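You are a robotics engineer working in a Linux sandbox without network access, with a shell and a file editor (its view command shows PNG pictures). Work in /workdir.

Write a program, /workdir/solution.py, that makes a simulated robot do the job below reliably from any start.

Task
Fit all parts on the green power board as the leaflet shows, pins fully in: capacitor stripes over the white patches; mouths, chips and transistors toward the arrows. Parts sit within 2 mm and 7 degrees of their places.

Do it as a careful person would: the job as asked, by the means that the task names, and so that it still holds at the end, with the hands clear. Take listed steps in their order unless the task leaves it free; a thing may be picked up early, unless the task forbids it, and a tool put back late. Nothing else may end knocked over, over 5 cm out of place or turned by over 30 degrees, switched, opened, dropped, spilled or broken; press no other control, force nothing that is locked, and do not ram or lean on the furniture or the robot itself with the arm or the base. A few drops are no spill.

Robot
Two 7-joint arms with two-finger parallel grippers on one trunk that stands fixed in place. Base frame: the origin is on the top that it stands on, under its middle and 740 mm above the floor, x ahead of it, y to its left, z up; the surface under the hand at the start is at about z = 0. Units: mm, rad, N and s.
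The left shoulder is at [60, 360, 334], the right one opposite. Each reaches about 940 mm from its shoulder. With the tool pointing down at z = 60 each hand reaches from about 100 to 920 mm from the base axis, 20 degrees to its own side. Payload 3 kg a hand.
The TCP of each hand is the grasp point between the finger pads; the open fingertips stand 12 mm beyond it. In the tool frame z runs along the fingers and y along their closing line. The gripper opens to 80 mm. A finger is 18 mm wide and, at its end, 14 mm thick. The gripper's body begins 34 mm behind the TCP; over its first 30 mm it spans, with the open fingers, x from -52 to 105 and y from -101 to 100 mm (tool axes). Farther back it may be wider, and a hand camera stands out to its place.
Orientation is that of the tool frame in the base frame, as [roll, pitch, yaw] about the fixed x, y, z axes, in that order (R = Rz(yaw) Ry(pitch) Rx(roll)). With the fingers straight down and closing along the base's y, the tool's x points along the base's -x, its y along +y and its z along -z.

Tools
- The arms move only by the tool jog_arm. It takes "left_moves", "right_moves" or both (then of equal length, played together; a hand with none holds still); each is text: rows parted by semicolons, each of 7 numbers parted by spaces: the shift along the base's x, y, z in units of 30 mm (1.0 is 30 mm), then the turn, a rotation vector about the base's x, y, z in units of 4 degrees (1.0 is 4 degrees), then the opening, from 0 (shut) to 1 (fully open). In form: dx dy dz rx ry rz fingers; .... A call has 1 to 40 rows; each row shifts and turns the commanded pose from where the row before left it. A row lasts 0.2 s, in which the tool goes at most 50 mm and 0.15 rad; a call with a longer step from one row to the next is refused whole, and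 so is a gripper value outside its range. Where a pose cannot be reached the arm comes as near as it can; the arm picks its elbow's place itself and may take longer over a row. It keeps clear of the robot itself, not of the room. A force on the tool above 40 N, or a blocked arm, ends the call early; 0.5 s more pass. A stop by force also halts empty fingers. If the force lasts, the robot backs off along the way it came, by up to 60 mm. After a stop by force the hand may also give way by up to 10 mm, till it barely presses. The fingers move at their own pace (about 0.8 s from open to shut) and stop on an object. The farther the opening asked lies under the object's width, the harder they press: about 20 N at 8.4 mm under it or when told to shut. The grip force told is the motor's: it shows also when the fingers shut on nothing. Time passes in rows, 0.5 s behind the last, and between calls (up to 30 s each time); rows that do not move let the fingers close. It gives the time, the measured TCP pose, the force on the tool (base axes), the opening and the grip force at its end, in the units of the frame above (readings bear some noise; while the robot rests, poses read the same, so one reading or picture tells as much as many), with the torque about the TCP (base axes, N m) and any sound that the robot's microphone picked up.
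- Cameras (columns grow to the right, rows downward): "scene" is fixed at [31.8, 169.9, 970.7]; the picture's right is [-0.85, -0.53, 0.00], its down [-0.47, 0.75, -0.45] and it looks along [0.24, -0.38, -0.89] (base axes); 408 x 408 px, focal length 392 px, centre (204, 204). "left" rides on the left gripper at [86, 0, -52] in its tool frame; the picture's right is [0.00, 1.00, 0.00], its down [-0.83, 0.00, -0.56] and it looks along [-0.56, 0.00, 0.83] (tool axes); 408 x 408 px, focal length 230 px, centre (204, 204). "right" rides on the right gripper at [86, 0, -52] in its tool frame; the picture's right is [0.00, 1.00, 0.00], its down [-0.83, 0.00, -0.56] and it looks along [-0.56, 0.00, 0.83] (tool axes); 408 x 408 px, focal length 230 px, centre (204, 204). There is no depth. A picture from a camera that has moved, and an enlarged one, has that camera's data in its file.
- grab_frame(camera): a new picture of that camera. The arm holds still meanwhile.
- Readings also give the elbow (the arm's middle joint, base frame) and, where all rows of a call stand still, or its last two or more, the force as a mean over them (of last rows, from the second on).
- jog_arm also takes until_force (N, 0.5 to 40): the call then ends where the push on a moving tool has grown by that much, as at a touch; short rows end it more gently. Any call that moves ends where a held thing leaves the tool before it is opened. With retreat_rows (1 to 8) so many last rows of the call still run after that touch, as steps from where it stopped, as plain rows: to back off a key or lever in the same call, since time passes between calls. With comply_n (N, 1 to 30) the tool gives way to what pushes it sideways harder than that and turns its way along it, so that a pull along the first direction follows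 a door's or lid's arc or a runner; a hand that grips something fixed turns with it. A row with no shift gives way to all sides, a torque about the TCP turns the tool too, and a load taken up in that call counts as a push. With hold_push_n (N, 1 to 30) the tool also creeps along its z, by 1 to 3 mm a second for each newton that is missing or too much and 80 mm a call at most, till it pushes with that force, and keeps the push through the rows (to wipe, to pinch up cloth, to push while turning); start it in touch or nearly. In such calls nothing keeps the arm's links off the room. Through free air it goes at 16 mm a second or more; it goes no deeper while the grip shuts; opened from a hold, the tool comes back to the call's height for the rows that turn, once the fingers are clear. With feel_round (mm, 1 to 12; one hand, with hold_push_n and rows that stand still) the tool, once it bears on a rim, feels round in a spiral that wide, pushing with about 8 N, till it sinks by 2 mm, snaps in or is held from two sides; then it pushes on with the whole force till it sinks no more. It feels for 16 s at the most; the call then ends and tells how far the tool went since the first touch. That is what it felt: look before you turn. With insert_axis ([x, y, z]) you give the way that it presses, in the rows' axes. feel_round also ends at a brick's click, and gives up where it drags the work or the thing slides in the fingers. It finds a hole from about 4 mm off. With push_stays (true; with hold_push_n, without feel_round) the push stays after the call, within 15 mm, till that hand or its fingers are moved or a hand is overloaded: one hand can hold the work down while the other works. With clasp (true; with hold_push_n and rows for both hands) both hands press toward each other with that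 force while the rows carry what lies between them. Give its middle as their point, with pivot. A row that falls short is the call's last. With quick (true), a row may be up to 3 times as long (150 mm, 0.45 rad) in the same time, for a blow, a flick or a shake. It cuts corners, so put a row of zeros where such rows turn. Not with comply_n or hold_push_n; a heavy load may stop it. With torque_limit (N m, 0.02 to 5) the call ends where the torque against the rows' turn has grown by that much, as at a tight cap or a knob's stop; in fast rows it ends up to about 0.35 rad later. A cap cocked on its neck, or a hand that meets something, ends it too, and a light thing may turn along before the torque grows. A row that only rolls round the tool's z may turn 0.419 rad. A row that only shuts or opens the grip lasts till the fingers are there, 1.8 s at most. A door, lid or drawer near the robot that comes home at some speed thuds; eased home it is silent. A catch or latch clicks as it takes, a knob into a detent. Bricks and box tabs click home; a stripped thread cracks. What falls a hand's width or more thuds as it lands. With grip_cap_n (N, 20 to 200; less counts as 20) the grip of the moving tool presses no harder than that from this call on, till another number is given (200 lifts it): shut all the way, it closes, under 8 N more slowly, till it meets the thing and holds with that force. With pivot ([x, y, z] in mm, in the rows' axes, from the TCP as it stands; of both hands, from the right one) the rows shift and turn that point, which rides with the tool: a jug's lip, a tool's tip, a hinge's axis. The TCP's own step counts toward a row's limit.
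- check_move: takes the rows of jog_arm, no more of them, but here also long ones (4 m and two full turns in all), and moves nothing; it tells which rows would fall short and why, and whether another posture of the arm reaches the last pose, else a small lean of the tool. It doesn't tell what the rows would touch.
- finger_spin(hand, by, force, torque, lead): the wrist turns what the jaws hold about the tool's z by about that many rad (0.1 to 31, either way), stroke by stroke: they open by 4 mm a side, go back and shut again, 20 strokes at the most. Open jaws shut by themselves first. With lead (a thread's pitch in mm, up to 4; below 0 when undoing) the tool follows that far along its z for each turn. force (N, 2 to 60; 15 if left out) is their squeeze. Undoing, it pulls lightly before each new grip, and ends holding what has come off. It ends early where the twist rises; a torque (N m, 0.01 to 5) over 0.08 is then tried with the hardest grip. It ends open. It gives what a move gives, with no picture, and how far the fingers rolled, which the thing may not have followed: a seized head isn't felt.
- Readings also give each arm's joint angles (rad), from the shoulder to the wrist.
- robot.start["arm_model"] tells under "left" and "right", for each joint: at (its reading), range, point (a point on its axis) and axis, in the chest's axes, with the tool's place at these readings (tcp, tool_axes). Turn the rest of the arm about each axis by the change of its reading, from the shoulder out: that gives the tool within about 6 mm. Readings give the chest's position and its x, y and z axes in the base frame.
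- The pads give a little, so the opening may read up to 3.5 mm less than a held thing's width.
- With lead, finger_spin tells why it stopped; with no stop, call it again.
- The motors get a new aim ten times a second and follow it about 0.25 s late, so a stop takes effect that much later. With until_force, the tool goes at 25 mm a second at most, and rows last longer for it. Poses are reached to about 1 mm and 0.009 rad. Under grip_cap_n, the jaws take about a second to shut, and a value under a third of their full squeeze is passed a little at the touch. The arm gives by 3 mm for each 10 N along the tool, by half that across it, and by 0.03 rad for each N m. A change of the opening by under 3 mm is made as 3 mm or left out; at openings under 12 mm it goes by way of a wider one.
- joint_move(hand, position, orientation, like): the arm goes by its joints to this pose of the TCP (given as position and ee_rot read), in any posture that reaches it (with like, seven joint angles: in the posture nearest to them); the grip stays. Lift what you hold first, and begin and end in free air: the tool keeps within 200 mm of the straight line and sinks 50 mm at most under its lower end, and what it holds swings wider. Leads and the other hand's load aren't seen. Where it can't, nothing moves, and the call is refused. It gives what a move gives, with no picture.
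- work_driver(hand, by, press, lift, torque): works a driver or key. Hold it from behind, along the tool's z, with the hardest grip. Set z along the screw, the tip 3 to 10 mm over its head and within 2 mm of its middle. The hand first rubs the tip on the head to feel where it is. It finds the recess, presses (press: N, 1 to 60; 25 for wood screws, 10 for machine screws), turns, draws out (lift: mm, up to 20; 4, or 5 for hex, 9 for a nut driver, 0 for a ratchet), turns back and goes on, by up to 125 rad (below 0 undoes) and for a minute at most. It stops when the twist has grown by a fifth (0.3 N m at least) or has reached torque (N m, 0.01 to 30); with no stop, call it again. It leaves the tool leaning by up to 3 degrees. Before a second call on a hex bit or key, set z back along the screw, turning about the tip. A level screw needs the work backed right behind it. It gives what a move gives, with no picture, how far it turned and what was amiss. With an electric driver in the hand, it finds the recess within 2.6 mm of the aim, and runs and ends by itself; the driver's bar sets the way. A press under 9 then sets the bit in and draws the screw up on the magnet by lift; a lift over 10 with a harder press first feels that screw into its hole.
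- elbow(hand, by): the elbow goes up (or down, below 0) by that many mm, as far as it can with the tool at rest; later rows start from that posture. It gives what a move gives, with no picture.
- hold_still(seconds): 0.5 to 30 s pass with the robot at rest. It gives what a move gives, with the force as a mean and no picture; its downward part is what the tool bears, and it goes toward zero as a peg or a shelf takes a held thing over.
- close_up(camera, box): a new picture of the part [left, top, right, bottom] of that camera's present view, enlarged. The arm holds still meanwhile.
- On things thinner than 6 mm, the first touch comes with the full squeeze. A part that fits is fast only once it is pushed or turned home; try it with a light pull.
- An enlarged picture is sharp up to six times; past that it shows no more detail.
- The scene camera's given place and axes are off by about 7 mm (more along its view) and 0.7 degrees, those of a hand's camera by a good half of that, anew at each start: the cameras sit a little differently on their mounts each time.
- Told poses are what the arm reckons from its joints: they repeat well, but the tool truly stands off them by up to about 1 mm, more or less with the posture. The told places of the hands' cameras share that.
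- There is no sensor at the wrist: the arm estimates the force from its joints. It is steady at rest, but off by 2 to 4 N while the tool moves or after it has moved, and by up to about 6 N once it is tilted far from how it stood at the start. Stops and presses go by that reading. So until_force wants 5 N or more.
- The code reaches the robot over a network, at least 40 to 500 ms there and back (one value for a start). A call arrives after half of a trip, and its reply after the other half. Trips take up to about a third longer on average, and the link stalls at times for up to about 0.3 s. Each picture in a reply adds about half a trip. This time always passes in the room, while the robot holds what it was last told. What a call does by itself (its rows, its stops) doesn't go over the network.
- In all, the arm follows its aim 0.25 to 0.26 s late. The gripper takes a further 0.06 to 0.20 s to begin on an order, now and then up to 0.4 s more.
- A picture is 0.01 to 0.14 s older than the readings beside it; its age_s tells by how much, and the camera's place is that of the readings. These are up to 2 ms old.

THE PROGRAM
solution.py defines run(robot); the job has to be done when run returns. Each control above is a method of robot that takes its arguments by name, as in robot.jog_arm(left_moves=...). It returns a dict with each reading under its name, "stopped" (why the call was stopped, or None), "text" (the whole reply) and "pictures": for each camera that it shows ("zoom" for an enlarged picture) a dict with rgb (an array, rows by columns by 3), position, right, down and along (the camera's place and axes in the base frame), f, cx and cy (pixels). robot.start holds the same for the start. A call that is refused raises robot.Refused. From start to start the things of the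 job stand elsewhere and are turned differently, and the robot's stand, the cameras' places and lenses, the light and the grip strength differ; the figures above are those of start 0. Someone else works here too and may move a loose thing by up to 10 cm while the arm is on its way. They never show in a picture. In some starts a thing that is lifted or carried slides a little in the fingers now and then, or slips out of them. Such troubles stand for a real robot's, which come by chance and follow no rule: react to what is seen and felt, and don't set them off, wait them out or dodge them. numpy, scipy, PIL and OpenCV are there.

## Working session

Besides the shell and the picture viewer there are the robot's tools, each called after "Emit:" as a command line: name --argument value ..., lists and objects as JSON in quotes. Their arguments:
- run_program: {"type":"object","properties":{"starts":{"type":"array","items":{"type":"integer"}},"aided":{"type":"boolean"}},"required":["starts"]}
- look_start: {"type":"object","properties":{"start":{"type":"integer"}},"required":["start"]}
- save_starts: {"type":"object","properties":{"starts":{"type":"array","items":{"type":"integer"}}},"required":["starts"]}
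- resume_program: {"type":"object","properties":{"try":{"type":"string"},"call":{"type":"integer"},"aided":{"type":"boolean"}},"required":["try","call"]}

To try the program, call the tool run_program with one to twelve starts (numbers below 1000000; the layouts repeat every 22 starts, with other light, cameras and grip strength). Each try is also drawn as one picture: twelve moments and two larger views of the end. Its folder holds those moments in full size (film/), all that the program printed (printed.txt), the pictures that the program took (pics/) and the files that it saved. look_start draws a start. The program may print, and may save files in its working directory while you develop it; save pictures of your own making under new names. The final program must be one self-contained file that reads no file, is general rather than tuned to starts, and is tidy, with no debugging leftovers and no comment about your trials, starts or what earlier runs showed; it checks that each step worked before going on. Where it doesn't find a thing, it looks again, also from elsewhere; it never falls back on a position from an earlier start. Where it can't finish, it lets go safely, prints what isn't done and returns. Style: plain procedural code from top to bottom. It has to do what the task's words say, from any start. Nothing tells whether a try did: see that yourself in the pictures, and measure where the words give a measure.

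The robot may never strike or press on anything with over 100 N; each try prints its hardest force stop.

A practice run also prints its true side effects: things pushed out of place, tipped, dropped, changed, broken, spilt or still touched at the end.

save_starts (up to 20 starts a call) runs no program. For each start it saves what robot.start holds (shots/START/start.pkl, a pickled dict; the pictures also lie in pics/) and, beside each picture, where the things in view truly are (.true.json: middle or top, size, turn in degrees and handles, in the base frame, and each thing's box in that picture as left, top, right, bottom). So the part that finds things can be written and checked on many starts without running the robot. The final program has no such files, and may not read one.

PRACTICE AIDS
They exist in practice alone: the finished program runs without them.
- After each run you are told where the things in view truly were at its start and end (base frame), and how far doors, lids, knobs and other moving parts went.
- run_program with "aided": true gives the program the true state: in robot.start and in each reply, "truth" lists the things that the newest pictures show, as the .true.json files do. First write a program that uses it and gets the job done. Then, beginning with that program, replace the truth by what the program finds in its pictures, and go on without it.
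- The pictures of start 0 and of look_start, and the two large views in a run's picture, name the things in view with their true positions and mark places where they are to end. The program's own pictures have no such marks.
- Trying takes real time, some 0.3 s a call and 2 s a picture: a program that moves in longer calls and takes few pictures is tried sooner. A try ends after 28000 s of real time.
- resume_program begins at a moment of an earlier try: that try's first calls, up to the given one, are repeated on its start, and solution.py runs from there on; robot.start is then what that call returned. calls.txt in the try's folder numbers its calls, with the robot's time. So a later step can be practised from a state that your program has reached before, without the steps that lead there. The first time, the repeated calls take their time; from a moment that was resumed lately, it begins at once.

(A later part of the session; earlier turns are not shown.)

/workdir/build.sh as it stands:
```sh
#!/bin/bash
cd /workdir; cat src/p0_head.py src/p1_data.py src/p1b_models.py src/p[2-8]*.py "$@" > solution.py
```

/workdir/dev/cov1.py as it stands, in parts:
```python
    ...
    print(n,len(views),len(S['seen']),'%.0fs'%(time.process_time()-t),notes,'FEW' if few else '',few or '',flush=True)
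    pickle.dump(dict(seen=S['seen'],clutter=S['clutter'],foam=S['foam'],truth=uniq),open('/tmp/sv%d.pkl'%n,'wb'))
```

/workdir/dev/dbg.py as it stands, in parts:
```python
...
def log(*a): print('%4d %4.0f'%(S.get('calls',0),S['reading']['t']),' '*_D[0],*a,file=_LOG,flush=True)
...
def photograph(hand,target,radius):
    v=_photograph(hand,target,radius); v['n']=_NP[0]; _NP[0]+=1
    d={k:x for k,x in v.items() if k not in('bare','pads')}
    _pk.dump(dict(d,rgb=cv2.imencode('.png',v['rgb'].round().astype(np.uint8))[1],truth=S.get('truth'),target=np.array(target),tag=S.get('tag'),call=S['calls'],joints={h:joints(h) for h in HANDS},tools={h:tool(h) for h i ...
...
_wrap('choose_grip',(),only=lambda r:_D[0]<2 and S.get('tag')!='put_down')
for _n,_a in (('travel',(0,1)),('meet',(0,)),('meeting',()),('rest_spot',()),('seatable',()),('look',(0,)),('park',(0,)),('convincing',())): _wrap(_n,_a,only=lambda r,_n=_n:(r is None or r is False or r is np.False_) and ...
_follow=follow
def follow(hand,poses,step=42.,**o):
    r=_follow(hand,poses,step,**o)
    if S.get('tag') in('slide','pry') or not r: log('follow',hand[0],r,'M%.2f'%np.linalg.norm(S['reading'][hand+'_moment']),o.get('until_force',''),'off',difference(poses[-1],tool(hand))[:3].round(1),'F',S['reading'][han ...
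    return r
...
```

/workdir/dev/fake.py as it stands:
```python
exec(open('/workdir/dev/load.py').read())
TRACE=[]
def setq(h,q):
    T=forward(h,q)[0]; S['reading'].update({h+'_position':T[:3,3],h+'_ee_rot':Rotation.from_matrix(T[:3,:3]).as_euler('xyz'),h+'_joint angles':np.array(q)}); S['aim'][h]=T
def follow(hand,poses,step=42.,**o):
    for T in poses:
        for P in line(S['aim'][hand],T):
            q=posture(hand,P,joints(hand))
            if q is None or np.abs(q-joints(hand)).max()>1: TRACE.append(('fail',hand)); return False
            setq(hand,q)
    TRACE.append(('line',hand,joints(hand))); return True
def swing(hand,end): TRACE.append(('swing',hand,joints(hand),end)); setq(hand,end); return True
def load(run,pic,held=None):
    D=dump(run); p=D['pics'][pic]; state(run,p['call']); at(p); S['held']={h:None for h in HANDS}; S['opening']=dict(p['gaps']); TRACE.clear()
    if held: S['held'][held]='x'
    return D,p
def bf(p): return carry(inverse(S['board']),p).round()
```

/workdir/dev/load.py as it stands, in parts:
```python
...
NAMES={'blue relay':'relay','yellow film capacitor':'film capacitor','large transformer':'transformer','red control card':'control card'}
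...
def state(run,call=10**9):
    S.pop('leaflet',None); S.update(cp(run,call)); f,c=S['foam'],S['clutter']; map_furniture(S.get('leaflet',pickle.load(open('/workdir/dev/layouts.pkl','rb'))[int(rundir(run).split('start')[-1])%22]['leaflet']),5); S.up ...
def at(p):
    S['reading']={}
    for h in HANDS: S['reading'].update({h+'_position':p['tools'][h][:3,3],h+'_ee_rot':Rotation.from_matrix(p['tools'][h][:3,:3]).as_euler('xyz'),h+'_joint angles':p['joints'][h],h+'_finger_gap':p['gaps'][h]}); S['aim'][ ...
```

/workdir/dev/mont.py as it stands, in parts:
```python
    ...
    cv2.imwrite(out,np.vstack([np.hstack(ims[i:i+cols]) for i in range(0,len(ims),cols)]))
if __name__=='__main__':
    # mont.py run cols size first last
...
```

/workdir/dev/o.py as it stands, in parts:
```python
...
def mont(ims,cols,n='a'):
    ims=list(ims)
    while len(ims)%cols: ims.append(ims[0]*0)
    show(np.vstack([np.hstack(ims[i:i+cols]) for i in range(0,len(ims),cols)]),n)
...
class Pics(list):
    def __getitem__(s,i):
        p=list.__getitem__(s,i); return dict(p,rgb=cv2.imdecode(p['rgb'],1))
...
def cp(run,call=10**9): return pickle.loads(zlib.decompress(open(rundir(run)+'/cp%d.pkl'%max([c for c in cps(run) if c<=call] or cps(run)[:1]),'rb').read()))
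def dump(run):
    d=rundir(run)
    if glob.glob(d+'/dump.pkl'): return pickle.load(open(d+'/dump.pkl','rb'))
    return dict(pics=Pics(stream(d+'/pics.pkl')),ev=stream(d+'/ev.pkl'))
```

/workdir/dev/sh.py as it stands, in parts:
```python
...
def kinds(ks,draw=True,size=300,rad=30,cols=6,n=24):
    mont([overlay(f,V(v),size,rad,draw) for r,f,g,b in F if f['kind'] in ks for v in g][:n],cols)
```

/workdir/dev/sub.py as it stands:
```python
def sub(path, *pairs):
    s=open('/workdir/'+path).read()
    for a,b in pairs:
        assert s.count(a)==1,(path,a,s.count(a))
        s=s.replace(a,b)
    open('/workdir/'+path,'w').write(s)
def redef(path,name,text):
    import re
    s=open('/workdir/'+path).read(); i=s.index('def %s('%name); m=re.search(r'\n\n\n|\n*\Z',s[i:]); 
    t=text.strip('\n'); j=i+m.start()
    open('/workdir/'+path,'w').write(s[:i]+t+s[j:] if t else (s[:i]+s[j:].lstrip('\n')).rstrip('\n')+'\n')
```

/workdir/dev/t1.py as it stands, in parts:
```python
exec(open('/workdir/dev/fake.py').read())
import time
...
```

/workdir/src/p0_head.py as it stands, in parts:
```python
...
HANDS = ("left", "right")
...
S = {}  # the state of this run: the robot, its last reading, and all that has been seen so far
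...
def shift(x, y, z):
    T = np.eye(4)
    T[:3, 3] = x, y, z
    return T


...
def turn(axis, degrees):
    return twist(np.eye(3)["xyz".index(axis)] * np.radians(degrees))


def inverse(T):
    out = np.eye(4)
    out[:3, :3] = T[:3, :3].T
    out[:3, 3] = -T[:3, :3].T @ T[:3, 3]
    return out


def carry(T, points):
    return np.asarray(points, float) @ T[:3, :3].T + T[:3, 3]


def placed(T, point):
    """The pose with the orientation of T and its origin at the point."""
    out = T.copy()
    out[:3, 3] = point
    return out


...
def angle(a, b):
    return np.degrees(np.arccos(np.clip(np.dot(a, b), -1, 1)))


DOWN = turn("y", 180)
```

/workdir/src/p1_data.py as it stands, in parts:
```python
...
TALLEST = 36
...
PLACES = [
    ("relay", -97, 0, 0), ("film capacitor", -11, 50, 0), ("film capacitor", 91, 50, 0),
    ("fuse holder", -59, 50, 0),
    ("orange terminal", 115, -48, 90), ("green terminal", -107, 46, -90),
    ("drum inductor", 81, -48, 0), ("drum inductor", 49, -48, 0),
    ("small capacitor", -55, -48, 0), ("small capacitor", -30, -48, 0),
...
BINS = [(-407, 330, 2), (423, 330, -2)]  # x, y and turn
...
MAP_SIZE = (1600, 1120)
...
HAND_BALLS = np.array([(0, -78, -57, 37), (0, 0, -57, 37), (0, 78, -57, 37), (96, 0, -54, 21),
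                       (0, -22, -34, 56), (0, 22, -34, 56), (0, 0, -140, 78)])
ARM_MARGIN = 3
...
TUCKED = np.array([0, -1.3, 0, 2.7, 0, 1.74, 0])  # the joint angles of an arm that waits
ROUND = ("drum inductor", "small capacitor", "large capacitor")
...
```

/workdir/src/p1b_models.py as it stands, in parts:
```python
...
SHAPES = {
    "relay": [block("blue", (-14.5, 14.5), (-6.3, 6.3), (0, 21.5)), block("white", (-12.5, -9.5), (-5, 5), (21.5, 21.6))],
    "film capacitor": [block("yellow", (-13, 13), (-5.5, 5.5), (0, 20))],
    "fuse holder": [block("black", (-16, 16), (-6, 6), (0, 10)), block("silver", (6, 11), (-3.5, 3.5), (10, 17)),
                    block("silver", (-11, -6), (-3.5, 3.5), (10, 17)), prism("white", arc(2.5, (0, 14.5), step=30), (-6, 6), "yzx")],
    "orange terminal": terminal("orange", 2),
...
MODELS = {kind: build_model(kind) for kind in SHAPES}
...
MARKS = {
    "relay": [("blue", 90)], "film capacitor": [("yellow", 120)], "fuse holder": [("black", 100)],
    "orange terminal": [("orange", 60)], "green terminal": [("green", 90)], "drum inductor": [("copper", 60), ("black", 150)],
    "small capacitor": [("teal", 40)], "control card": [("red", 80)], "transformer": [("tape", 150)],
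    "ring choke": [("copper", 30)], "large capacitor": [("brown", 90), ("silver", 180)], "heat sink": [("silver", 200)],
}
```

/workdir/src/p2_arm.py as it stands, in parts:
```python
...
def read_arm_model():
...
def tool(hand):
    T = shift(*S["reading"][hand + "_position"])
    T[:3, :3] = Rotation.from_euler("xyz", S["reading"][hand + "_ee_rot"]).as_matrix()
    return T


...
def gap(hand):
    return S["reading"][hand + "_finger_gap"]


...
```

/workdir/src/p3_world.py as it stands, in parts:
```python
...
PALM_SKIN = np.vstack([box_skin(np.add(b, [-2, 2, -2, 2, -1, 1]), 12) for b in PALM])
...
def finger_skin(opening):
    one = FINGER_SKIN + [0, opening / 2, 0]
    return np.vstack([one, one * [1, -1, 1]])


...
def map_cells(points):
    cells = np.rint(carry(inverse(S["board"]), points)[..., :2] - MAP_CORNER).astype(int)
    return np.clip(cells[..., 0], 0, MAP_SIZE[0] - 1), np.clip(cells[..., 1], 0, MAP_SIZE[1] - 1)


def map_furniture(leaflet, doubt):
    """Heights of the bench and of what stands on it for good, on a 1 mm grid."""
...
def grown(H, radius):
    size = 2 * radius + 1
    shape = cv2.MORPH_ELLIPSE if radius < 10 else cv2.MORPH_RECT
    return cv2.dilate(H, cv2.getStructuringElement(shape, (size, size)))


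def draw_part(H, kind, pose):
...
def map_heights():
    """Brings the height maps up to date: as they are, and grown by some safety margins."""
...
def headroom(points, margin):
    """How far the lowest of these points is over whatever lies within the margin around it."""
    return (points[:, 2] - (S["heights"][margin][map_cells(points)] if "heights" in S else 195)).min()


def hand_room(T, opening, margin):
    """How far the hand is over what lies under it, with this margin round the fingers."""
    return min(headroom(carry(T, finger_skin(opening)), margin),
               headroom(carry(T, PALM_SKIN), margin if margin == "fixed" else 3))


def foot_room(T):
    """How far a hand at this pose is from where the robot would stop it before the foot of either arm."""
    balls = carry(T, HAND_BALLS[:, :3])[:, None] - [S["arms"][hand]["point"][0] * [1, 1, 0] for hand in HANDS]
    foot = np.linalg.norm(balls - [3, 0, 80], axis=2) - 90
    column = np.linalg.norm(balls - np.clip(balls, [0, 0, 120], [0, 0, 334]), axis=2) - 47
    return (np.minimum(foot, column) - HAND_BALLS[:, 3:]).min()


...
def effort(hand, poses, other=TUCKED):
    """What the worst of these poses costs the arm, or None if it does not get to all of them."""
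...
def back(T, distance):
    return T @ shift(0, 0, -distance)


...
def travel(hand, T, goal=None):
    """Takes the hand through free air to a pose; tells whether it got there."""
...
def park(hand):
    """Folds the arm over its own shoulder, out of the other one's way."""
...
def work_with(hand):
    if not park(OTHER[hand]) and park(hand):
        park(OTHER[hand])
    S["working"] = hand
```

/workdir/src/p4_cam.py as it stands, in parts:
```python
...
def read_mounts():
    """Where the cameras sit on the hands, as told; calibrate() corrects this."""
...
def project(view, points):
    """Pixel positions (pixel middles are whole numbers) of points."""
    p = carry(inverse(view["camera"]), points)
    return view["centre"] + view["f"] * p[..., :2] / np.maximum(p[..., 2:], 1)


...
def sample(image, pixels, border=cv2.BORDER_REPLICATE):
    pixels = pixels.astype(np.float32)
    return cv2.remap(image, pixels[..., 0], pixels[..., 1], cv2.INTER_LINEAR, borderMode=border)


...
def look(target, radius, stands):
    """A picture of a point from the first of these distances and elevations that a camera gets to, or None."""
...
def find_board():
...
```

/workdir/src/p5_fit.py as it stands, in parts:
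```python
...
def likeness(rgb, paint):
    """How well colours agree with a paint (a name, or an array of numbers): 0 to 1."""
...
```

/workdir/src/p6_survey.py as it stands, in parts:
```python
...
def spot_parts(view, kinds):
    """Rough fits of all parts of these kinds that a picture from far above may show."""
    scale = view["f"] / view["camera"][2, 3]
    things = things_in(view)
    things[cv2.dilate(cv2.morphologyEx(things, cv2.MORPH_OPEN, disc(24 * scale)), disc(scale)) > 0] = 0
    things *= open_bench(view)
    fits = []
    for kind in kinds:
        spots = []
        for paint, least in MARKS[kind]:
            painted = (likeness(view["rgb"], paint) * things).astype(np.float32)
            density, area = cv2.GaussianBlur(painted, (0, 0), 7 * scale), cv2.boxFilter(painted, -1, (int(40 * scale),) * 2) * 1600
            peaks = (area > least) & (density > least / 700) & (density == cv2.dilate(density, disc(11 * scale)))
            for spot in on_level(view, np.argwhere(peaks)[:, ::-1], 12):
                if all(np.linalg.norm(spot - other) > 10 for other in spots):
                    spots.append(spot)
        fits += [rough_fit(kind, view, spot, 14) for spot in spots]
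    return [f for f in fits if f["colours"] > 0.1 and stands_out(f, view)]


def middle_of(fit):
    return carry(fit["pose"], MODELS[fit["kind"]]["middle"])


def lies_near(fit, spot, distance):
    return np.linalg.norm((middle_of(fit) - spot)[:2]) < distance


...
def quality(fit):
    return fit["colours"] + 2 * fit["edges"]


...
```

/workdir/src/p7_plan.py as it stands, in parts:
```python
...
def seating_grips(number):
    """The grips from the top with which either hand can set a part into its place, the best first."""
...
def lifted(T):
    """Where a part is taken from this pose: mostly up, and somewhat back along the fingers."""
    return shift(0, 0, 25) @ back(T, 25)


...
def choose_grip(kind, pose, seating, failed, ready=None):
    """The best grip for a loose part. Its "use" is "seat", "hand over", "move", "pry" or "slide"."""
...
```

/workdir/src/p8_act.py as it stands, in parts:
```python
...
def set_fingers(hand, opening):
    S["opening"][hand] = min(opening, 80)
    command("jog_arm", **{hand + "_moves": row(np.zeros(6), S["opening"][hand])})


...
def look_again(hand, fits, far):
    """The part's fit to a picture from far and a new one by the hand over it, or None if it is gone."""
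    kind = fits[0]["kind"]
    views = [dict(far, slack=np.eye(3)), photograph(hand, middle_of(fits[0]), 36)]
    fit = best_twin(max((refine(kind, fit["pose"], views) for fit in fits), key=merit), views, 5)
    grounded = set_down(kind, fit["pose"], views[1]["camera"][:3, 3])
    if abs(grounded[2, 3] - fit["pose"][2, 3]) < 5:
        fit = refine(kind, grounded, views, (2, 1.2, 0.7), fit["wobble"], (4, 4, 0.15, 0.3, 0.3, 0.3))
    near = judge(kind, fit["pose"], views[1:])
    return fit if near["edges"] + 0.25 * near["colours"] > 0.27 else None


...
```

```bash
cd /workdir && cat > /tmp/e.py <<'EOF'
exec(open('/workdir/dev/sub.py').read())
sub('src/p6_survey.py',('''        for paint, least in MARKS[kind]:
            painted = (likeness(view["rgb"], paint) * things).astype(np.float32)
''','''        for where, least in [(likeness(view["rgb"], paint), least) for paint, least in MARKS[kind]] + [(view["pads"], 100)]:
            painted = (where * things).astype(np.float32)
'''))
EOF
python3 /tmp/e.py; cat > dev/cov2.py <<'EOF'
# build the list of parts per layout
exec(open('/workdir/dev/load.py').read())
L=pickle.load(open('/workdir/dev/layouts.pkl','rb')); kinds=[p[0] for p in PLACES]; out={}
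for n in range(22):
    sv=pickle.load(open('/tmp/sv%d.pkl'%n,'rb')); run=L[n]['run']; D=dump(run); st=cp(run,0); parts=[]
    ex=[e[2][0][0] for e in D['ev'] if e[0]=='examine' and e[2]]
    for k in SHAPES:
        got=[]
        for x in sv['truth']:
            if NAMES.get(x['name'],x['name'])==k and len(got)<kinds.count(k):
                c=np.array(x['centre']); a=[f for f in ex if f['kind']==k and lies_near(f,c,6)]+[f for f in sv['seen'] if f['kind']==k and lies_near(f,c,9)]
                if a: got.append(a[0])
        for f in sv['seen']:
            if f['kind']==k and len(got)<kinds.count(k) and not f['rival'] and quality(f)>1.3 and not any(lies_near(g,middle_of(f),12) for g in got):
                got.append(([e for e in ex if e['kind']==k and lies_near(e,middle_of(f),6)]+[f])[0])
        parts+=[dict(kind=k,pose=f['pose']) for f in got]
    parts.sort(key=lambda p:kinds.index(p['kind']))
    out[n]=dict(parts=parts,leaflet=L[n]['leaflet'],state=zlib.compress(pickle.dumps(dict(st,seen=[],clutter=sv['clutter'],foam=sv['foam'])),1)); print(n,len(parts),end=' | ')
pickle.dump(out,open('/workdir/dev/cov.pkl','wb'))
EOF
python3 dev/cov2.py
cat > dev/cov.py <<'EOF'
exec(open('/workdir/dev/fake.py').read())
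cv2.setNumThreads(1)
C=pickle.load(open('/workdir/dev/cov.pkl','rb')); KINDS=[p[0] for p in PLACES]; _cur=[None]
def setup(n,i):
    """layout n; part i of its list is the target, earlier kinds are gone"""
    if _cur[0]!=n:
        st=pickle.loads(zlib.decompress(C[n]['state'])); S.clear(); S.update(st); map_furniture(C[n]['leaflet'],5); _cur[:]=n,st['clutter'],st['foam']
    parts=C[n]['parts']; me=parts[i]; foot=np.zeros(MAP_SIZE,np.float32)
    for p in parts: draw_part(foot,p['kind'],shift(0,0,5)@p['pose'])
    S['foam']=_cur[2].copy(); S['clutter']=_cur[1]*(grown(foot,12)==0); foot[:]=0
    rest=[p for p in parts if p is not me and KINDS.index(p['kind'])>=KINDS.index(me['kind'])]
    for p in rest: draw_part(foot,p['kind'],shift(0,0,5)@p['pose'])
    S['clutter'][grown(foot,2)>0]=TALLEST; S['seen']=[dict(p,rival=False) for p in rest]; number=KINDS.index(me['kind']); S['fitted']=list(range(number)); map_heights()
    S['reading']={}; S['opening']={h:40 for h in HANDS}
    for h in HANDS: setq(h,TUCKED); S['reading'][h+'_finger_gap']=40
    return me['kind'],me['pose'],number
def say(g): return g and '%s %s%s c%.1f'%(g['hand'][0],g['use'],'R'*bool(g.get('rough')),g['cost'])
if __name__=='__main__' and len(sys.argv)>1 and sys.argv[1] in '01':
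    for n in range(int(sys.argv[1]),22,2):
        res=[]; t=time.process_time(); cache={}
        for i in range(len(C[n]['parts'])):
            k,pose,number=setup(n,i); cache.setdefault(number,None); seat=cache[number]=cache[number] or seating_grips(number)
            g=choose_grip(k,pose,seat,[])
            if not g or g['use'] not in('seat','hand over'): res.append('%d:%s%s %s'%(i,k[:7],middle_of(dict(kind=k,pose=pose))[:2].round().astype(int).tolist(),say(g)))
        print(n,'%.0fs'%(time.process_time()-t),' | '.join(res),flush=True)
EOF
export OMP_NUM_THREADS=1 OPENBLAS_NUM_THREADS=1; (timeout 560 python3 dev/cov.py 0 > /tmp/a0 2>&1 & timeout 560 python3 dev/cov.py 1 > /tmp/a1 2>&1; wait); sort -n /tmp/a0 /tmp/a1
```

```text
0 19 | 1 19 | 2 19 | 3 19 | 4 19 | 5 19 | 6 19 | 7 19 | 8 19 | 9 19 | 10 19 | 11 19 | 12 19 | 13 18 | 14 19 | 15 18 | 16 19 | 17 19 | 18 18 | 19 19 | 20 19 | 21 19 | 0 46s 0:relay[505, 41] l moveR c4.3 | 3:fuse ho[495, -490] r moveR c3.6 | 4:orange [221, -330] l moveR c6.5 | 6:drum in[538, -575] r moveR c3.4 | 7:drum in[184, -428] r moveR c9.7 | 9:small c[181, -216] l moveR c3.8 | 11:small c[415, 65] r move c4.3 | 12:control[121, -458] None | 15:large c[520, -99] l move c4.7 | 18:heat si[3, 44] None
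1 38s 6:drum in[309, -517] r moveR c6.5 | 7:drum in[384, -443] r moveR c4.1 | 8:small c[531, -350] r moveR c4.9 | 9:small c[566, 256] None | 10:small c[492, 76] l moveR c3.5 | 11:small c[643, 230] None | 13:transfo[267, -443] l pryR c0.1 | 14:ring ch[546, 204] l moveR c2.4
2 31s 1:film ca[142, -245] l moveR c6.3 | 3:fuse ho[343, -611] r moveR c3.7 | 4:orange [177, -162] l move c4.1 | 5:green t[488, -146] l moveR c3.5 | 8:small c[234, -546] r move c5.5 | 9:small c[84, 53] l move c6.4 | 11:small c[184, 277] r moveR c5.5 | 12:control[441, -209] l moveR c3.2 | 15:large c[512, 232] r moveR c2.4 | 17:heat si[508, 58] l move c4.8 | 18:heat si[208, -328] l moveR c5.6
3 36s 1:film ca[570, 29] r moveR c5.6 | 4:orange [404, -321] r move c5.6 | 5:green t[344, 181] r moveR c3.5 | 6:drum in[156, -474] r moveR c8.0 | 7:drum in[259, -643] r move c4.4 | 13:transfo[195, -352] l moveR c6.3
4 40s 0:relay[446, 174] l pryR c-3.1 | 2:film ca[495, 243] r moveR c5.6 | 3:fuse ho[264, -494] r pryR c-1.3 | 7:drum in[604, -394] None | 8:small c[480, -561] r moveR c4.4 | 9:small c[133, 227] r move c7.8 | 12:control[318, -532] r moveR c4.8 | 17:heat si[178, -280] l move c6.6 | 18:heat si[512, -71] l moveR c3.6
5 25s 1:film ca[422, -528] r move c4.2 | 2:film ca[163, -266] l move c7.4 | 3:fuse ho[488, -608] r moveR c5.2 | 4:orange [135, -927] r move c4.1 | 5:green t[276, -229] l pryR c-2.3 | 6:drum in[288, -989] r move c4.2 | 7:drum in[490, -709] r move c4.6 | 9:small c[473, -572] r move c4.2 | 10:small c[345, -21] l moveR c4.8 | 11:small c[406, -323] l pryR c-1.8 | 14:ring ch[285, -338] l pryR c-2.1 | 16:large c[142, -734] r move c4.2 | 18:heat si[325, -18] l moveR c3.7
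6 36s 2:film ca[496, 87] r moveR c4.6 | 4:orange [536, -387] r moveR c3.0 | 6:drum in[510, -403] r moveR c3.5 | 7:drum in[495, -654] r move c5.8 | 12:control[426, -288] l moveR c4.4 | 13:transfo[212, -489] r move c5.9 | 16:large c[523, -236] r moveR c3.5 | 17:heat si[168, -176] l move c4.4 | 18:heat si[51, -283] None
7 38s 1:film ca[437, -12] r move c5.5 | 3:fuse ho[484, -345] r moveR c4.0 | 4:orange [519, -459] r moveR c6.4 | 5:green t[90, 97] r moveR c4.1 | 11:small c[496, -46] l move c4.4 | 12:control[186, -592] r moveR c4.8 | 13:transfo[142, -479] r move c9.8 | 15:large c[147, 228] r move c6.2 | 17:heat si[234, 31] r moveR c3.5 | 18:heat si[203, -181] l move c4.1
8 39s 1:film ca[210, -118] l moveR c3.6 | 4:orange [172, -264] l slide c9.0 | 6:drum in[594, -515] r moveR c3.5 | 9:small c[502, 88] l moveR c5.4 | 11:small c[572, 13] None | 15:large c[228, -278] l move c5.2 | 16:large c[447, -523] r pryR c-2.5 | 18:heat si[338, -406] r moveR c4.6
9 37s 0:relay[141, 462] l move c8.9 | 2:film ca[509, 126] l moveR c4.5 | 3:fuse ho[316, -106] l moveR c5.3 | 4:orange [623, -176] None | 5:green t[125, 228] r move c5.8 | 10:small c[207, 338] r move c6.2 | 11:small c[511, 498] None | 12:control[547, -217] r moveR c4.7 | 15:large c[546, 319] r moveR c6.0 | 17:heat si[211, 113] r moveR c3.5
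10 35s 0:relay[381, -61] l pryR c-1.9 | 1:film ca[155, -228] None | 2:film ca[435, -188] r move c4.3 | 3:fuse ho[412, -338] r slide c9.0 | 4:orange [396, -502] r pryR c-1.9 | 6:drum in[292, -387] r slide c9.0 | 7:drum in[517, -505] r move c4.4 | 8:small c[452, -271] r moveR c3.5 | 9:small c[521, 46] l move c4.6 | 10:small c[508, -272] r move c4.7 | 12:control[82, -499] r moveR c11.3 | 13:transfo[182, -410] r move c8.7 | 15:large c[177, -190] l move c5.2 | 16:large c[187, -235] l move c6.0 | 17:heat si[293, -371] l move c4.7 | 18:heat si[132, 72] r move c4.1
11 48s 4:orange [198, -351] None | 6:drum in[221, -373] l moveR c5.9 | 12:control[584, -463] r moveR c5.3 | 16:large c[473, -384] r move c4.5 | 17:heat si[114, -466] None | 18:heat si[487, -274] r moveR c3.5
12 29s 2:film ca[452, 16] l move c5.4 | 5:green t[203, 263] r move c5.3 | 6:drum in[514, -295] r move c4.2 | 7:drum in[81, -233] l moveR c8.4 | 10:small c[497, 333] l moveR c4.3 | 11:small c[424, 94] l moveR c3.5 | 12:control[213, 33] r moveR c4.5 | 15:large c[569, 265] l slide c9.0 | 17:heat si[503, -107] l moveR c3.7
13 30s 2:film ca[148, 226] r move c5.4 | 5:green t[266, 171] r pryR c-2.3 | 6:drum in[502, -162] l moveR c3.5 | 7:drum in[522, -337] r move c4.8 | 8:small c[420, -25] l move c5.0 | 10:small c[62, 138] r moveR c5.4 | 12:control[338, -203] l moveR c2.6 | 13:transfo[260, -207] l pryR c-1.0 | 16:large c[578, -51] l slide c9.0 | 17:heat si[228, -356] l move c5.7
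14 39s 4:orange [344, -407] r moveR c6.2 | 6:drum in[319, -425] r pryR c-0.8 | 10:small c[151, -179] l move c4.4 | 12:control[120, -457] None | 13:transfo[451, -636] r pryR c-1.7 | 16:large c[518, -585] r slide c9.0 | 17:heat si[505, 14] l move c4.5
15 30s 1:film ca[527, 187] l move c4.2 | 4:orange [385, -474] r moveR c4.1 | 5:green t[513, 130] l moveR c3.1 | 10:small c[521, 49] l moveR c3.0 | 12:control[195, -379] l moveR c6.6 | 16:heat si[518, -194] l moveR c3.5 | 17:heat si[323, 480] l moveR c9.8
16 28s 2:film ca[214, 383] r moveR c8.5 | 3:fuse ho[257, -155] l pryR c-1.8 | 11:small c[301, 319] r pryR c-1.7 | 17:heat si[249, 658] None | 18:heat si[310, 580] l slide c9.0
17 32s 0:relay[609, 326] None | 2:film ca[557, 343] l slide c9.0 | 3:fuse ho[456, -87] l moveR c6.1 | 6:drum in[442, 15] l moveR c3.5 | 8:small c[527, 214] r moveR c5.7 | 10:small c[262, 205] r slide c9.0 | 12:control[552, -190] l moveR c5.2 | 15:large c[374, 218] r moveR c3.5
18 33s 1:film ca[577, 252] None | 2:film ca[486, 147] l moveR c2.8 | 4:orange [280, -204] None | 7:drum in[217, -470] r moveR c5.2 | 8:small c[485, -174] l move c4.7 | 14:ring ch[225, 144] r pryR c-2.0 | 17:heat si[321, 481] l slide c9.0
19 37s 2:film ca[458, -159] l move c4.2 | 3:fuse ho[481, -228] l slide c9.0 | 4:orange [81, -460] None | 6:drum in[466, -249] l moveR c3.5 | 7:drum in[154, -573] r move c5.8 | 10:small c[484, 11] l move c4.8 | 11:small c[228, 231] r moveR c6.3 | 12:control[139, -218] l moveR c6.3 | 13:transfo[41, -195] l move c7.4
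20 34s 2:film ca[143, 253] r moveR c6.1 | 5:green t[540, 229] l move c4.7 | 6:drum in[528, -341] r moveR c4.3 | 7:drum in[298, -444] l moveR c4.8 | 9:small c[217, 349] r moveR c5.4 | 11:small c[168, 194] r moveR c3.8 | 12:control[436, 84] l moveR c4.1 | 15:large c[264, 330] r pryR c-1.9 | 16:large c[526, -186] l moveR c3.5 | 18:heat si[503, -44] l moveR c3.5
21 37s 1:film ca[450, 18] l moveR c3.5 | 2:film ca[335, 359] r moveR c3.9 | 6:drum in[449, -168] l move c5.2 | 7:drum in[447, -131] l moveR c5.3 | 9:small c[315, 444] l moveR c10.2 | 10:small c[483, 244] r moveR c4.4 | 11:small c[69, 146] r moveR c4.3 | 12:control[391, -452] r move c5.7 | 15:large c[-38, 125] l slide c9.0 | 16:large c[402, 556] l moveR c6.7 | 18:heat si[260, 480] l slide c9.0
```

```bash
cd /workdir && cat > dev/cv.py <<'EOF'
import sys; A=sys.argv[1:]; sys.argv=sys.argv[:1]
exec(open('/workdir/dev/cov.py').read())
L=pickle.load(open('/workdir/dev/layouts.pkl','rb')); ims=[]
for a in A:
    n,i=map(int,a.split(':')); k,pose,_=setup(n,i); D=dump(L[n]['run']); c=middle_of(dict(kind=k,pose=pose)); b=carry(inverse(S['board']),c)
    xs,ys=np.meshgrid(b[0]+np.arange(-80,80,.8),b[1]-np.arange(-80,80,.8)); P=carry(S['board'],np.stack([xs,ys,0*xs+8],-1)); best=(1e9,None)
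    for j in range(min(len(D['pics']),60)):
        p=list.__getitem__(D['pics'],j)
        if p['tag'] not in('scan','examine') or p['call']>cps(L[n]['run'])[0]+(100 if n>10 else 0): continue
        px=project(p,c); d=np.linalg.norm((c-p['camera'][:3,3])[:2])+3*max(0,90-min(px.min(),408-px.max()))
        if d<best[0]: best=d,j
    p=D['pics'][best[1]]; im=np.ascontiguousarray(sample(p['rgb'],project(p,P),cv2.BORDER_CONSTANT)); im=(255*(im/255)**.7).astype(np.uint8); H=S['heights'][0][map_cells(P)]
    for z,col in ((3,(0,255,0)),(15,(255,255,0)),(50,(255,0,255))): cv2.drawContours(im,cv2.findContours((H>z).astype(np.uint8),cv2.RETR_LIST,cv2.CHAIN_APPROX_NONE)[0],-1,col,1)
    q=carry(inverse(S['board'])@pose,MODELS[k]['corners']); cv2.polylines(im,[cv2.convexHull(np.rint(np.c_[q[:,0]-b[0]+80,b[1]-q[:,1]+80]/.8).astype(np.int32))],True,(0,255,255),1)
    cv2.putText(im,'%s %s z%.0f t%.0f'%(a,k[:7],c[2],angle(pose[:3,2],[0,0,1])),(2,12),0,.45,(255,255,255)); ims.append(im)
mont(ims,7)
EOF
python3 dev/cv.py 0:12 0:18 1:9 1:11 4:7 6:18 8:4 8:11 9:4 9:11 10:1 10:3 10:6 11:4 11:17 12:15 13:16 14:12 14:16 17:0 17:2 17:10 18:1 18:4 19:3 19:4 21:15 15:17 2:5 2:12 3:5 6:2 7:3 13:6 20:18
```

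```text
(no output)
```

View /workdir/v/a.png

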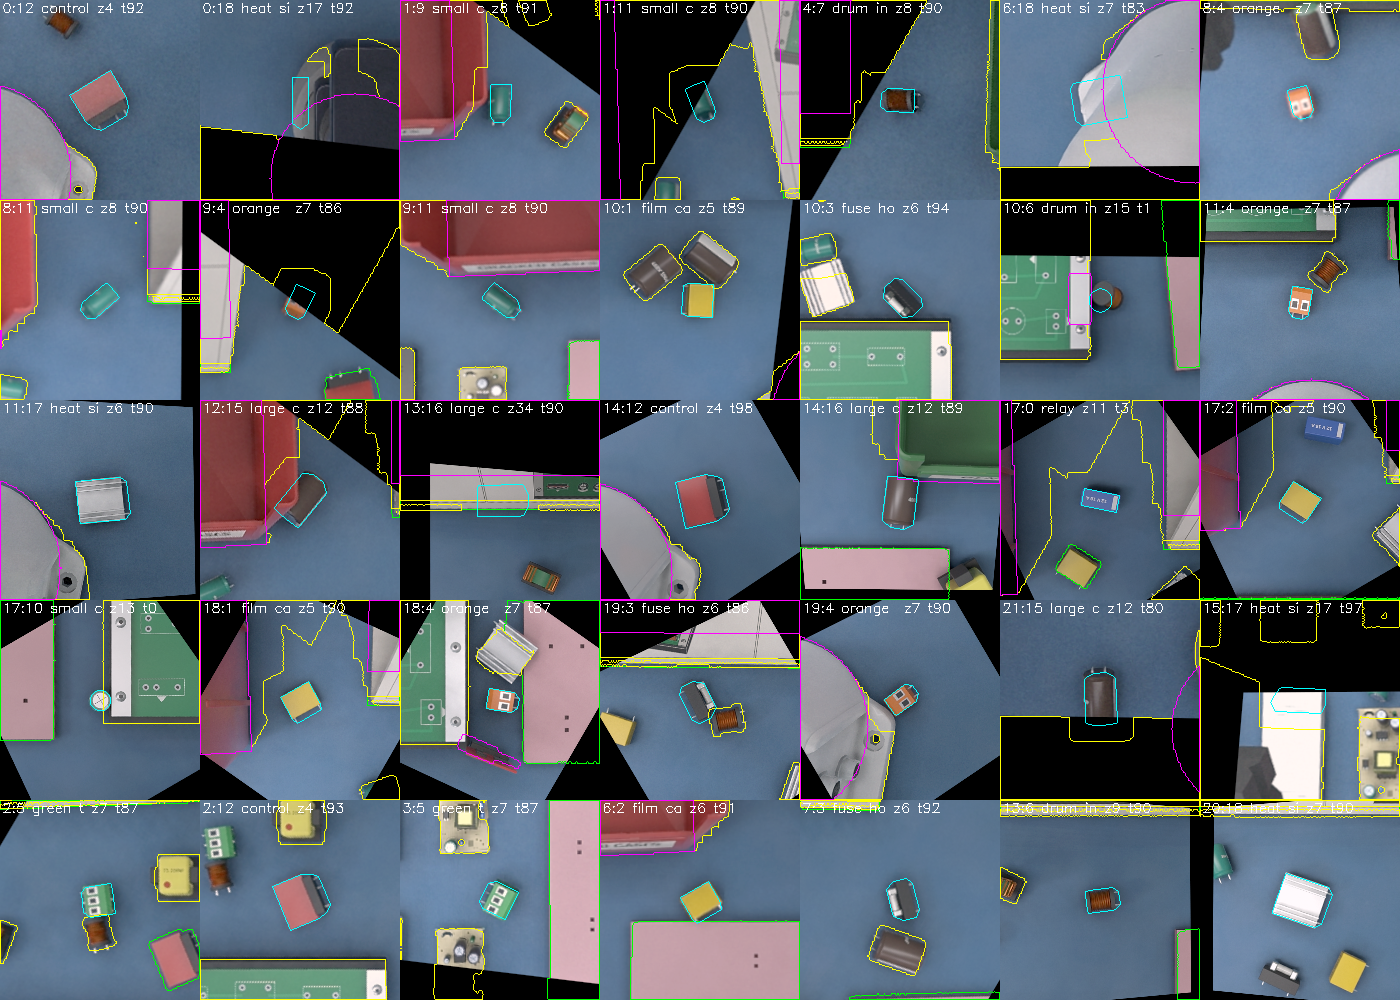

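```bash
cd /workdir && python3 - <<'EOF'
exec(open('/workdir/dev/sub.py').read())
sub('dev/cov.py',("    rest=[p for p","    i_,j_=map_cells(middle_of(me)); m=np.zeros(MAP_SIZE,np.uint8); cv2.circle(m,(int(j_),int(i_)),90,1,-1); m[:900-370,:560+200]=0; S['clutter'][m>0]=0\n    rest=[p for p"))
EOF
cat > dev/t3.py <<'EOF'
import sys; A=sys.argv[1:]; sys.argv=sys.argv[:1]
exec(open('/workdir/dev/cov.py').read())
def brute(kind,pose):
    model=MODELS[kind]; points=carry(pose,np.vstack([model["skin"][::2,:3],model["pins"],model["tips"]])); middle=carry(pose,model["middle"]); out=[]
    for heading,lean,roll,aside in itertools.product(range(0,360,10),(0,-15,-27,15,30,42,52),(0,-12,12),(0,-7,7,-13,13)):
        T=placed(turn("z",heading)@turn("y",lean)@turn('x',roll)@DOWN,middle)@shift(aside,0,-7)
        along=np.abs(T[:3,1]@pose[:3,:3])
        askew=np.degrees(np.arccos(min(1,max(along[2],np.hypot(*along[:2]) if kind in ROUND else along[:2].max()))))
        x,y,z=carry(inverse(T),points).T; passed=(np.abs(x)<10)&(z<13)
        if passed.sum()<10: continue
        low,high=y[passed].min(),y[passed].max(); T=T@shift(0,(low+high)/2,0)
        short=max(0,1.2-min(headroom(carry(T,finger_skin(high-low+spare)),1) for spare in (0,4)))/-T[2,2]
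        pad=(np.abs(x)<9)&(z+short<10.5)
        if short<12 and (pad&(y<low+1.5)).any() and (pad&(y>high-1.5)).any():
            T=back(T,short)
            if all(hand_room(back(T,d),high-low+4,1)>.9 for d in (0,12,25,45)) and foot_room(T)>ARM_MARGIN:
                out.append((2+(askew/22)**2+short/4+abs(aside)/10+1.5*(along[2]>.7)+abs(roll)/20,heading,lean,roll,aside,round(askew),round(short,1),along[2]>.7,T))
    out.sort(key=lambda o:o[0]); good=[]
    for o in out:
        h=[h[0] for h in HANDS if effort(h,[o[-1],back(o[-1],45),lifted(o[-1])]) is not None]
        if h: good.append(('%.1f'%o[0],*h,*o[1:-1]))
        if len(good)>1: break
    return len(out),good
for a in A:
    n,i=map(int,a.split(':')); k,pose,number=setup(n,i); t=time.process_time(); g=choose_grip(k,pose,seating_grips(number),[])
    print(a,k[:7],say(g),'|',*(brute(k,pose) if not g or g['use']=='slide' or g['cost']>8 else ()),'%.0fs'%(time.process_time()-t),flush=True)
EOF
export OMP_NUM_THREADS=1 OPENBLAS_NUM_THREADS=1; (python3 dev/t3.py 0:12 1:9 1:11 4:7 8:4 8:11 9:4 9:11 10:1 10:3 10:6 11:4 0:7 10:12 > /tmp/a0 2>&1 & python3 dev/t3.py 11:17 12:15 14:12 14:16 17:0 17:2 17:10 18:1 18:4 19:3 19:4 21:15 21:9 12:7 > /tmp/a1 2>&1; wait); cat /tmp/a0 /tmp/a1 | sed 's/np.True_/ax/g;s/np.False_/-/g;s/np.float64//g'
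```

```text
0:12 control None | 0 [] 5s
1:9 small c None | 0 [] 9s
1:11 small c None | 0 [] 9s
4:7 drum in None | 5 [('4.1', 'r', 270, 15, 12, 7, 2, (3.2), -), ('4.3', 'r', 270, 15, 12, 13, 2, (1.6), -)] 9s
8:4 orange  l slide c9.0 | 8 [('4.7', 'l', 190, -15, 12, 0, 13, (7.1), -), ('5.3', 'r', 90, 52, 0, 13, 16, (0.0), ax)] 2s
8:11 small c None | 10 [('5.0', 'l', 'r', 300, 0, 12, 13, 11, (3.7), -), ('5.5', 'r', 100, 0, -12, 0, 30, (4.3), -)] 11s
9:4 orange  r moveR c4.7 | 1s
9:11 small c None | 0 [] 8s
10:1 film ca None | 0 [] 5s
10:3 fuse ho r moveR c5.7 | 0s
10:6 drum in r slide c9.0 | 13 [('3.3', 'r', 70, -15, 0, 13, 1, (0.0), -), ('3.3', 'r', 250, 15, 0, -13, 1, (0.0), -)] 5s
11:4 orange  None | 0 [] 6s
0:7 drum in r moveR c9.7 | 13 [('4.6', 'r', 140, -15, 0, 7, 3, (1.7), ax), ('5.0', 'r', 130, -15, 0, 7, 13, (1.7), ax)] 6s
10:12 control r moveR c11.3 | 5 [('5.9', 'r', 80, -15, 0, 7, 5, (6.5), ax), ('6.0', 'r', 70, -15, 0, 7, 9, (6.5), ax)] 2s
11:17 heat si None | 1 [] 8s
12:15 large c l slide c9.0 | 0 [] 6s
14:12 control None | 0 [] 6s
14:16 large c r slide c9.0 | 4 [] 8s
17:0 relay None | 0 [] 5s
17:2 film ca r moveR c9.7 | 3 [('7.3', 'l', 90, 0, 0, 13, 33, (1.0), ax), ('7.4', 'r', 200, 42, 0, 7, 37, (1.5), ax)] 2s
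17:10 small c r slide c9.0 | 26 [('3.3', 'r', 280, -15, 0, 13, 0, (0.0), -), ('3.3', 'r', 100, 0, 0, -13, 0, (0.0), -)] 7s
18:1 film ca None | 0 [] 5s
18:4 orange  l moveR c4.0 | 1s
19:3 fuse ho l slide c9.0 | 6 [('4.9', 'l', 210, 42, 0, 13, 5, (0.0), ax), ('5.3', 'l', 200, 42, 0, 13, 7, (1.4), ax)] 2s
19:4 orange  None | 0 [] 5s
21:15 large c r moveR c7.3 | 6s
21:9 small c l moveR c10.2 | 60 [('4.6', 'l', 10, 15, 0, 13, 25, (0.0), -), ('5.5', 'l', 280, 15, 0, 7, 25, (0.0), ax)] 6s
12:7 drum in l moveR c8.4 | 5 [('5.6', 'l', 240, -27, 0, 7, 8, (5.0), ax), ('6.3', 'l', 'r', 250, -15, 0, 13, 18, (3.4), ax)] 4s
```

```bash
cd /workdir && cat > dev/t3.py <<'EOF'
import sys; A=sys.argv[1:]; sys.argv=sys.argv[:1]
exec(open('/workdir/dev/cov.py').read())
ims=[]
for a in A:
    n,i=map(int,a.split(':')); k,pose,number=setup(n,i); c=middle_of(dict(kind=k,pose=pose)); b=carry(inverse(S['board']),c)
    S['clutter'][:]=0; S['seen']=[]; map_heights()
    xs,ys=np.meshgrid(b[0]+np.arange(-80,80,4),b[1]-np.arange(-80,80,4)); P=carry(S['board'],np.stack([xs,ys,0*xs],-1)).reshape(-1,3); cnt=np.zeros(len(P),int)
    feet=np.array([S["arms"][hand]["point"][0]*[1,1,0] for hand in HANDS])
    for heading,lean,roll,op in itertools.product(range(0,360,15),(0,-15,-27,15,30,42,52),(0,-12,12),(0,40,80)):
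      for side in (1,-1) if op else (0,):
        R=turn("z",heading)@turn("y",lean)@turn('x',roll)@DOWN; F=carry(R,finger_skin(op)); tip=carry(R,[0,side*(op/2+7),12]); off=np.array([-tip[0],-tip[1],1.5-F[:,2].min()])
        if tip[2]+off[2]>10: continue
        pal=carry(R,PALM_SKIN)+off; pal=pal[pal[:,2]<270]
        if pal[:,2].min()<2: continue
        balls=(carry(R,HAND_BALLS[:,:3])+off)[None,:,None]+P[:,None,None]-feet
        ok=(np.minimum(np.linalg.norm(balls-[3,0,80],axis=3)-90,np.linalg.norm(balls-np.clip(balls,[0,0,120],[0,0,334]),axis=3)-47)-HAND_BALLS[:,3:]).min((1,2))>ARM_MARGIN
        for pts,m in ((pal[::9],3),((F+off)[::5],1),(pal,3)):
            idx=np.nonzero(ok)[0]; Q=P[idx,None]+pts; ok[idx]=(Q[...,2]-S['heights'][m][map_cells(Q)]>1).all(1)
        cnt+=ok
    im=np.zeros((40,40,3),np.uint8); im[...,1]=np.where(cnt>0,np.minimum(70+25*np.log(cnt+1)*1.5,255),0).reshape(40,40); im[...,0]=np.minimum(S['heights'][0][map_cells(P)]*2,255).reshape(40,40); im=cv2.resize(im,(200,200),interpolation=0)
    q=carry(inverse(S['board'])@pose,MODELS[k]['corners']); cv2.polylines(im,[cv2.convexHull(np.rint(np.c_[q[:,0]-b[0]+82,b[1]-q[:,1]+82]/.8).astype(np.int32))],True,(255,255,255),1)
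    cv2.putText(im,a,(2,12),0,.45,(255,255,255)); ims.append(im)
mont(ims,7,'r'+A[0][0:2].strip(':'))
EOF
export OMP_NUM_THREADS=1 OPENBLAS_NUM_THREADS=1; time (python3 dev/t3.py 0:12 1:9 1:11 4:7 9:11 11:4 11:17 & python3 dev/t3.py 12:15 14:12 14:16 17:0 18:1 19:4 8:11; wait); python3 -c "
import cv2,numpy as np
cv2.imwrite('v/a.png',np.vstack([cv2.imread('v/r0.png'),cv2.imread('v/r12.png')]))"
```

```text
real	2m28.340s
user	4m49.402s
sys	0m2.151s
```

View /workdir/v/a.png

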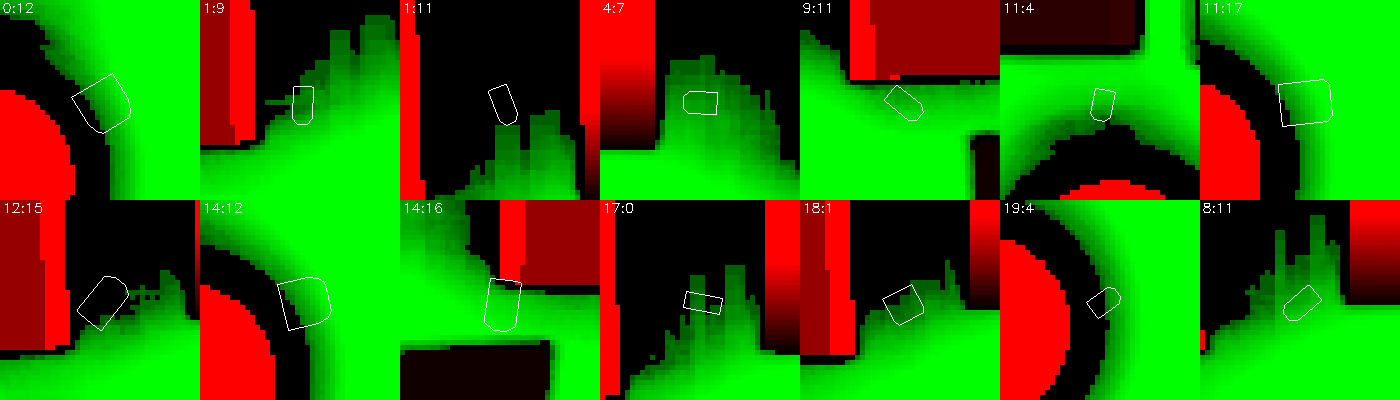

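```bash
cd /workdir && cat > dev/e7.py <<'EOF'
def run(robot):
    S.update({"robot": robot, "reading": robot.start, "working": "right", "fitted": [], "seen": [], "setbacks": []})
    S.update(held={hand: None for hand in HANDS}, aim={hand: tool(hand) for hand in HANDS}, opening={hand: gap(hand) for hand in HANDS})
    read_arm_model(); read_mounts()
    for hand in HANDS: park(hand)
    find_board(); map_furniture(shift(0,250,0),20)
    index=0 if S['board'][1,3]>-100 else 1; hand=HANDS[index]; side=1-2*index
    x,y,deg=BINS[index]; pose=S['board']@shift(x,y,0)@turn('z',deg)
    look(carry(pose,[side*72,-60,100]),130,[(250,40),(250,50),(250,70)])
    look(carry(pose,[side*72,0,129]),60,[(150,90),(200,90)])
    work_with(hand)
    T=min((pose@shift(side*72,-20,121)@turn('z',h)@DOWN for h in (0,180)),key=lambda T:effort(hand,[T]) if effort(hand,[T]) is not None else 99)
    log(T.round(2)); S['opening'][hand]=40
    travel(hand,back(T,60)); set_fingers(hand,40); photograph(hand,T[:3,3],60)
    log(follow(hand,[T],step=8,until_force=10),tool(hand)[:3,3]); set_fingers(hand,0); log(gap(hand),S['reading'][hand+'_wrist_force']); photograph(hand,T[:3,3],200)
    end=shift(*S['board'][:3,:3]@[-side*70,0,0])@T
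    log(follow(hand,[end],step=5,until_force=12),tool(hand)[:3,3],S['reading'][hand+'_wrist_force'],S['reading'][hand+'_moment']); photograph(hand,T[:3,3],200)
    log([x for x in S.get('truth') or [] if 'bin' in x['name']])
    log(follow(hand,[T],step=5,until_force=12),tool(hand)[:3,3],S['reading'][hand+'_wrist_force'])
    set_fingers(hand,40); follow(hand,[back(T,70)]); photograph(hand,T[:3,3],200); log([x for x in S.get('truth') or [] if 'bin' in x['name']])
EOF
./build.sh dev/dbg.py dev/e7.py
```

```text
(no output)
```

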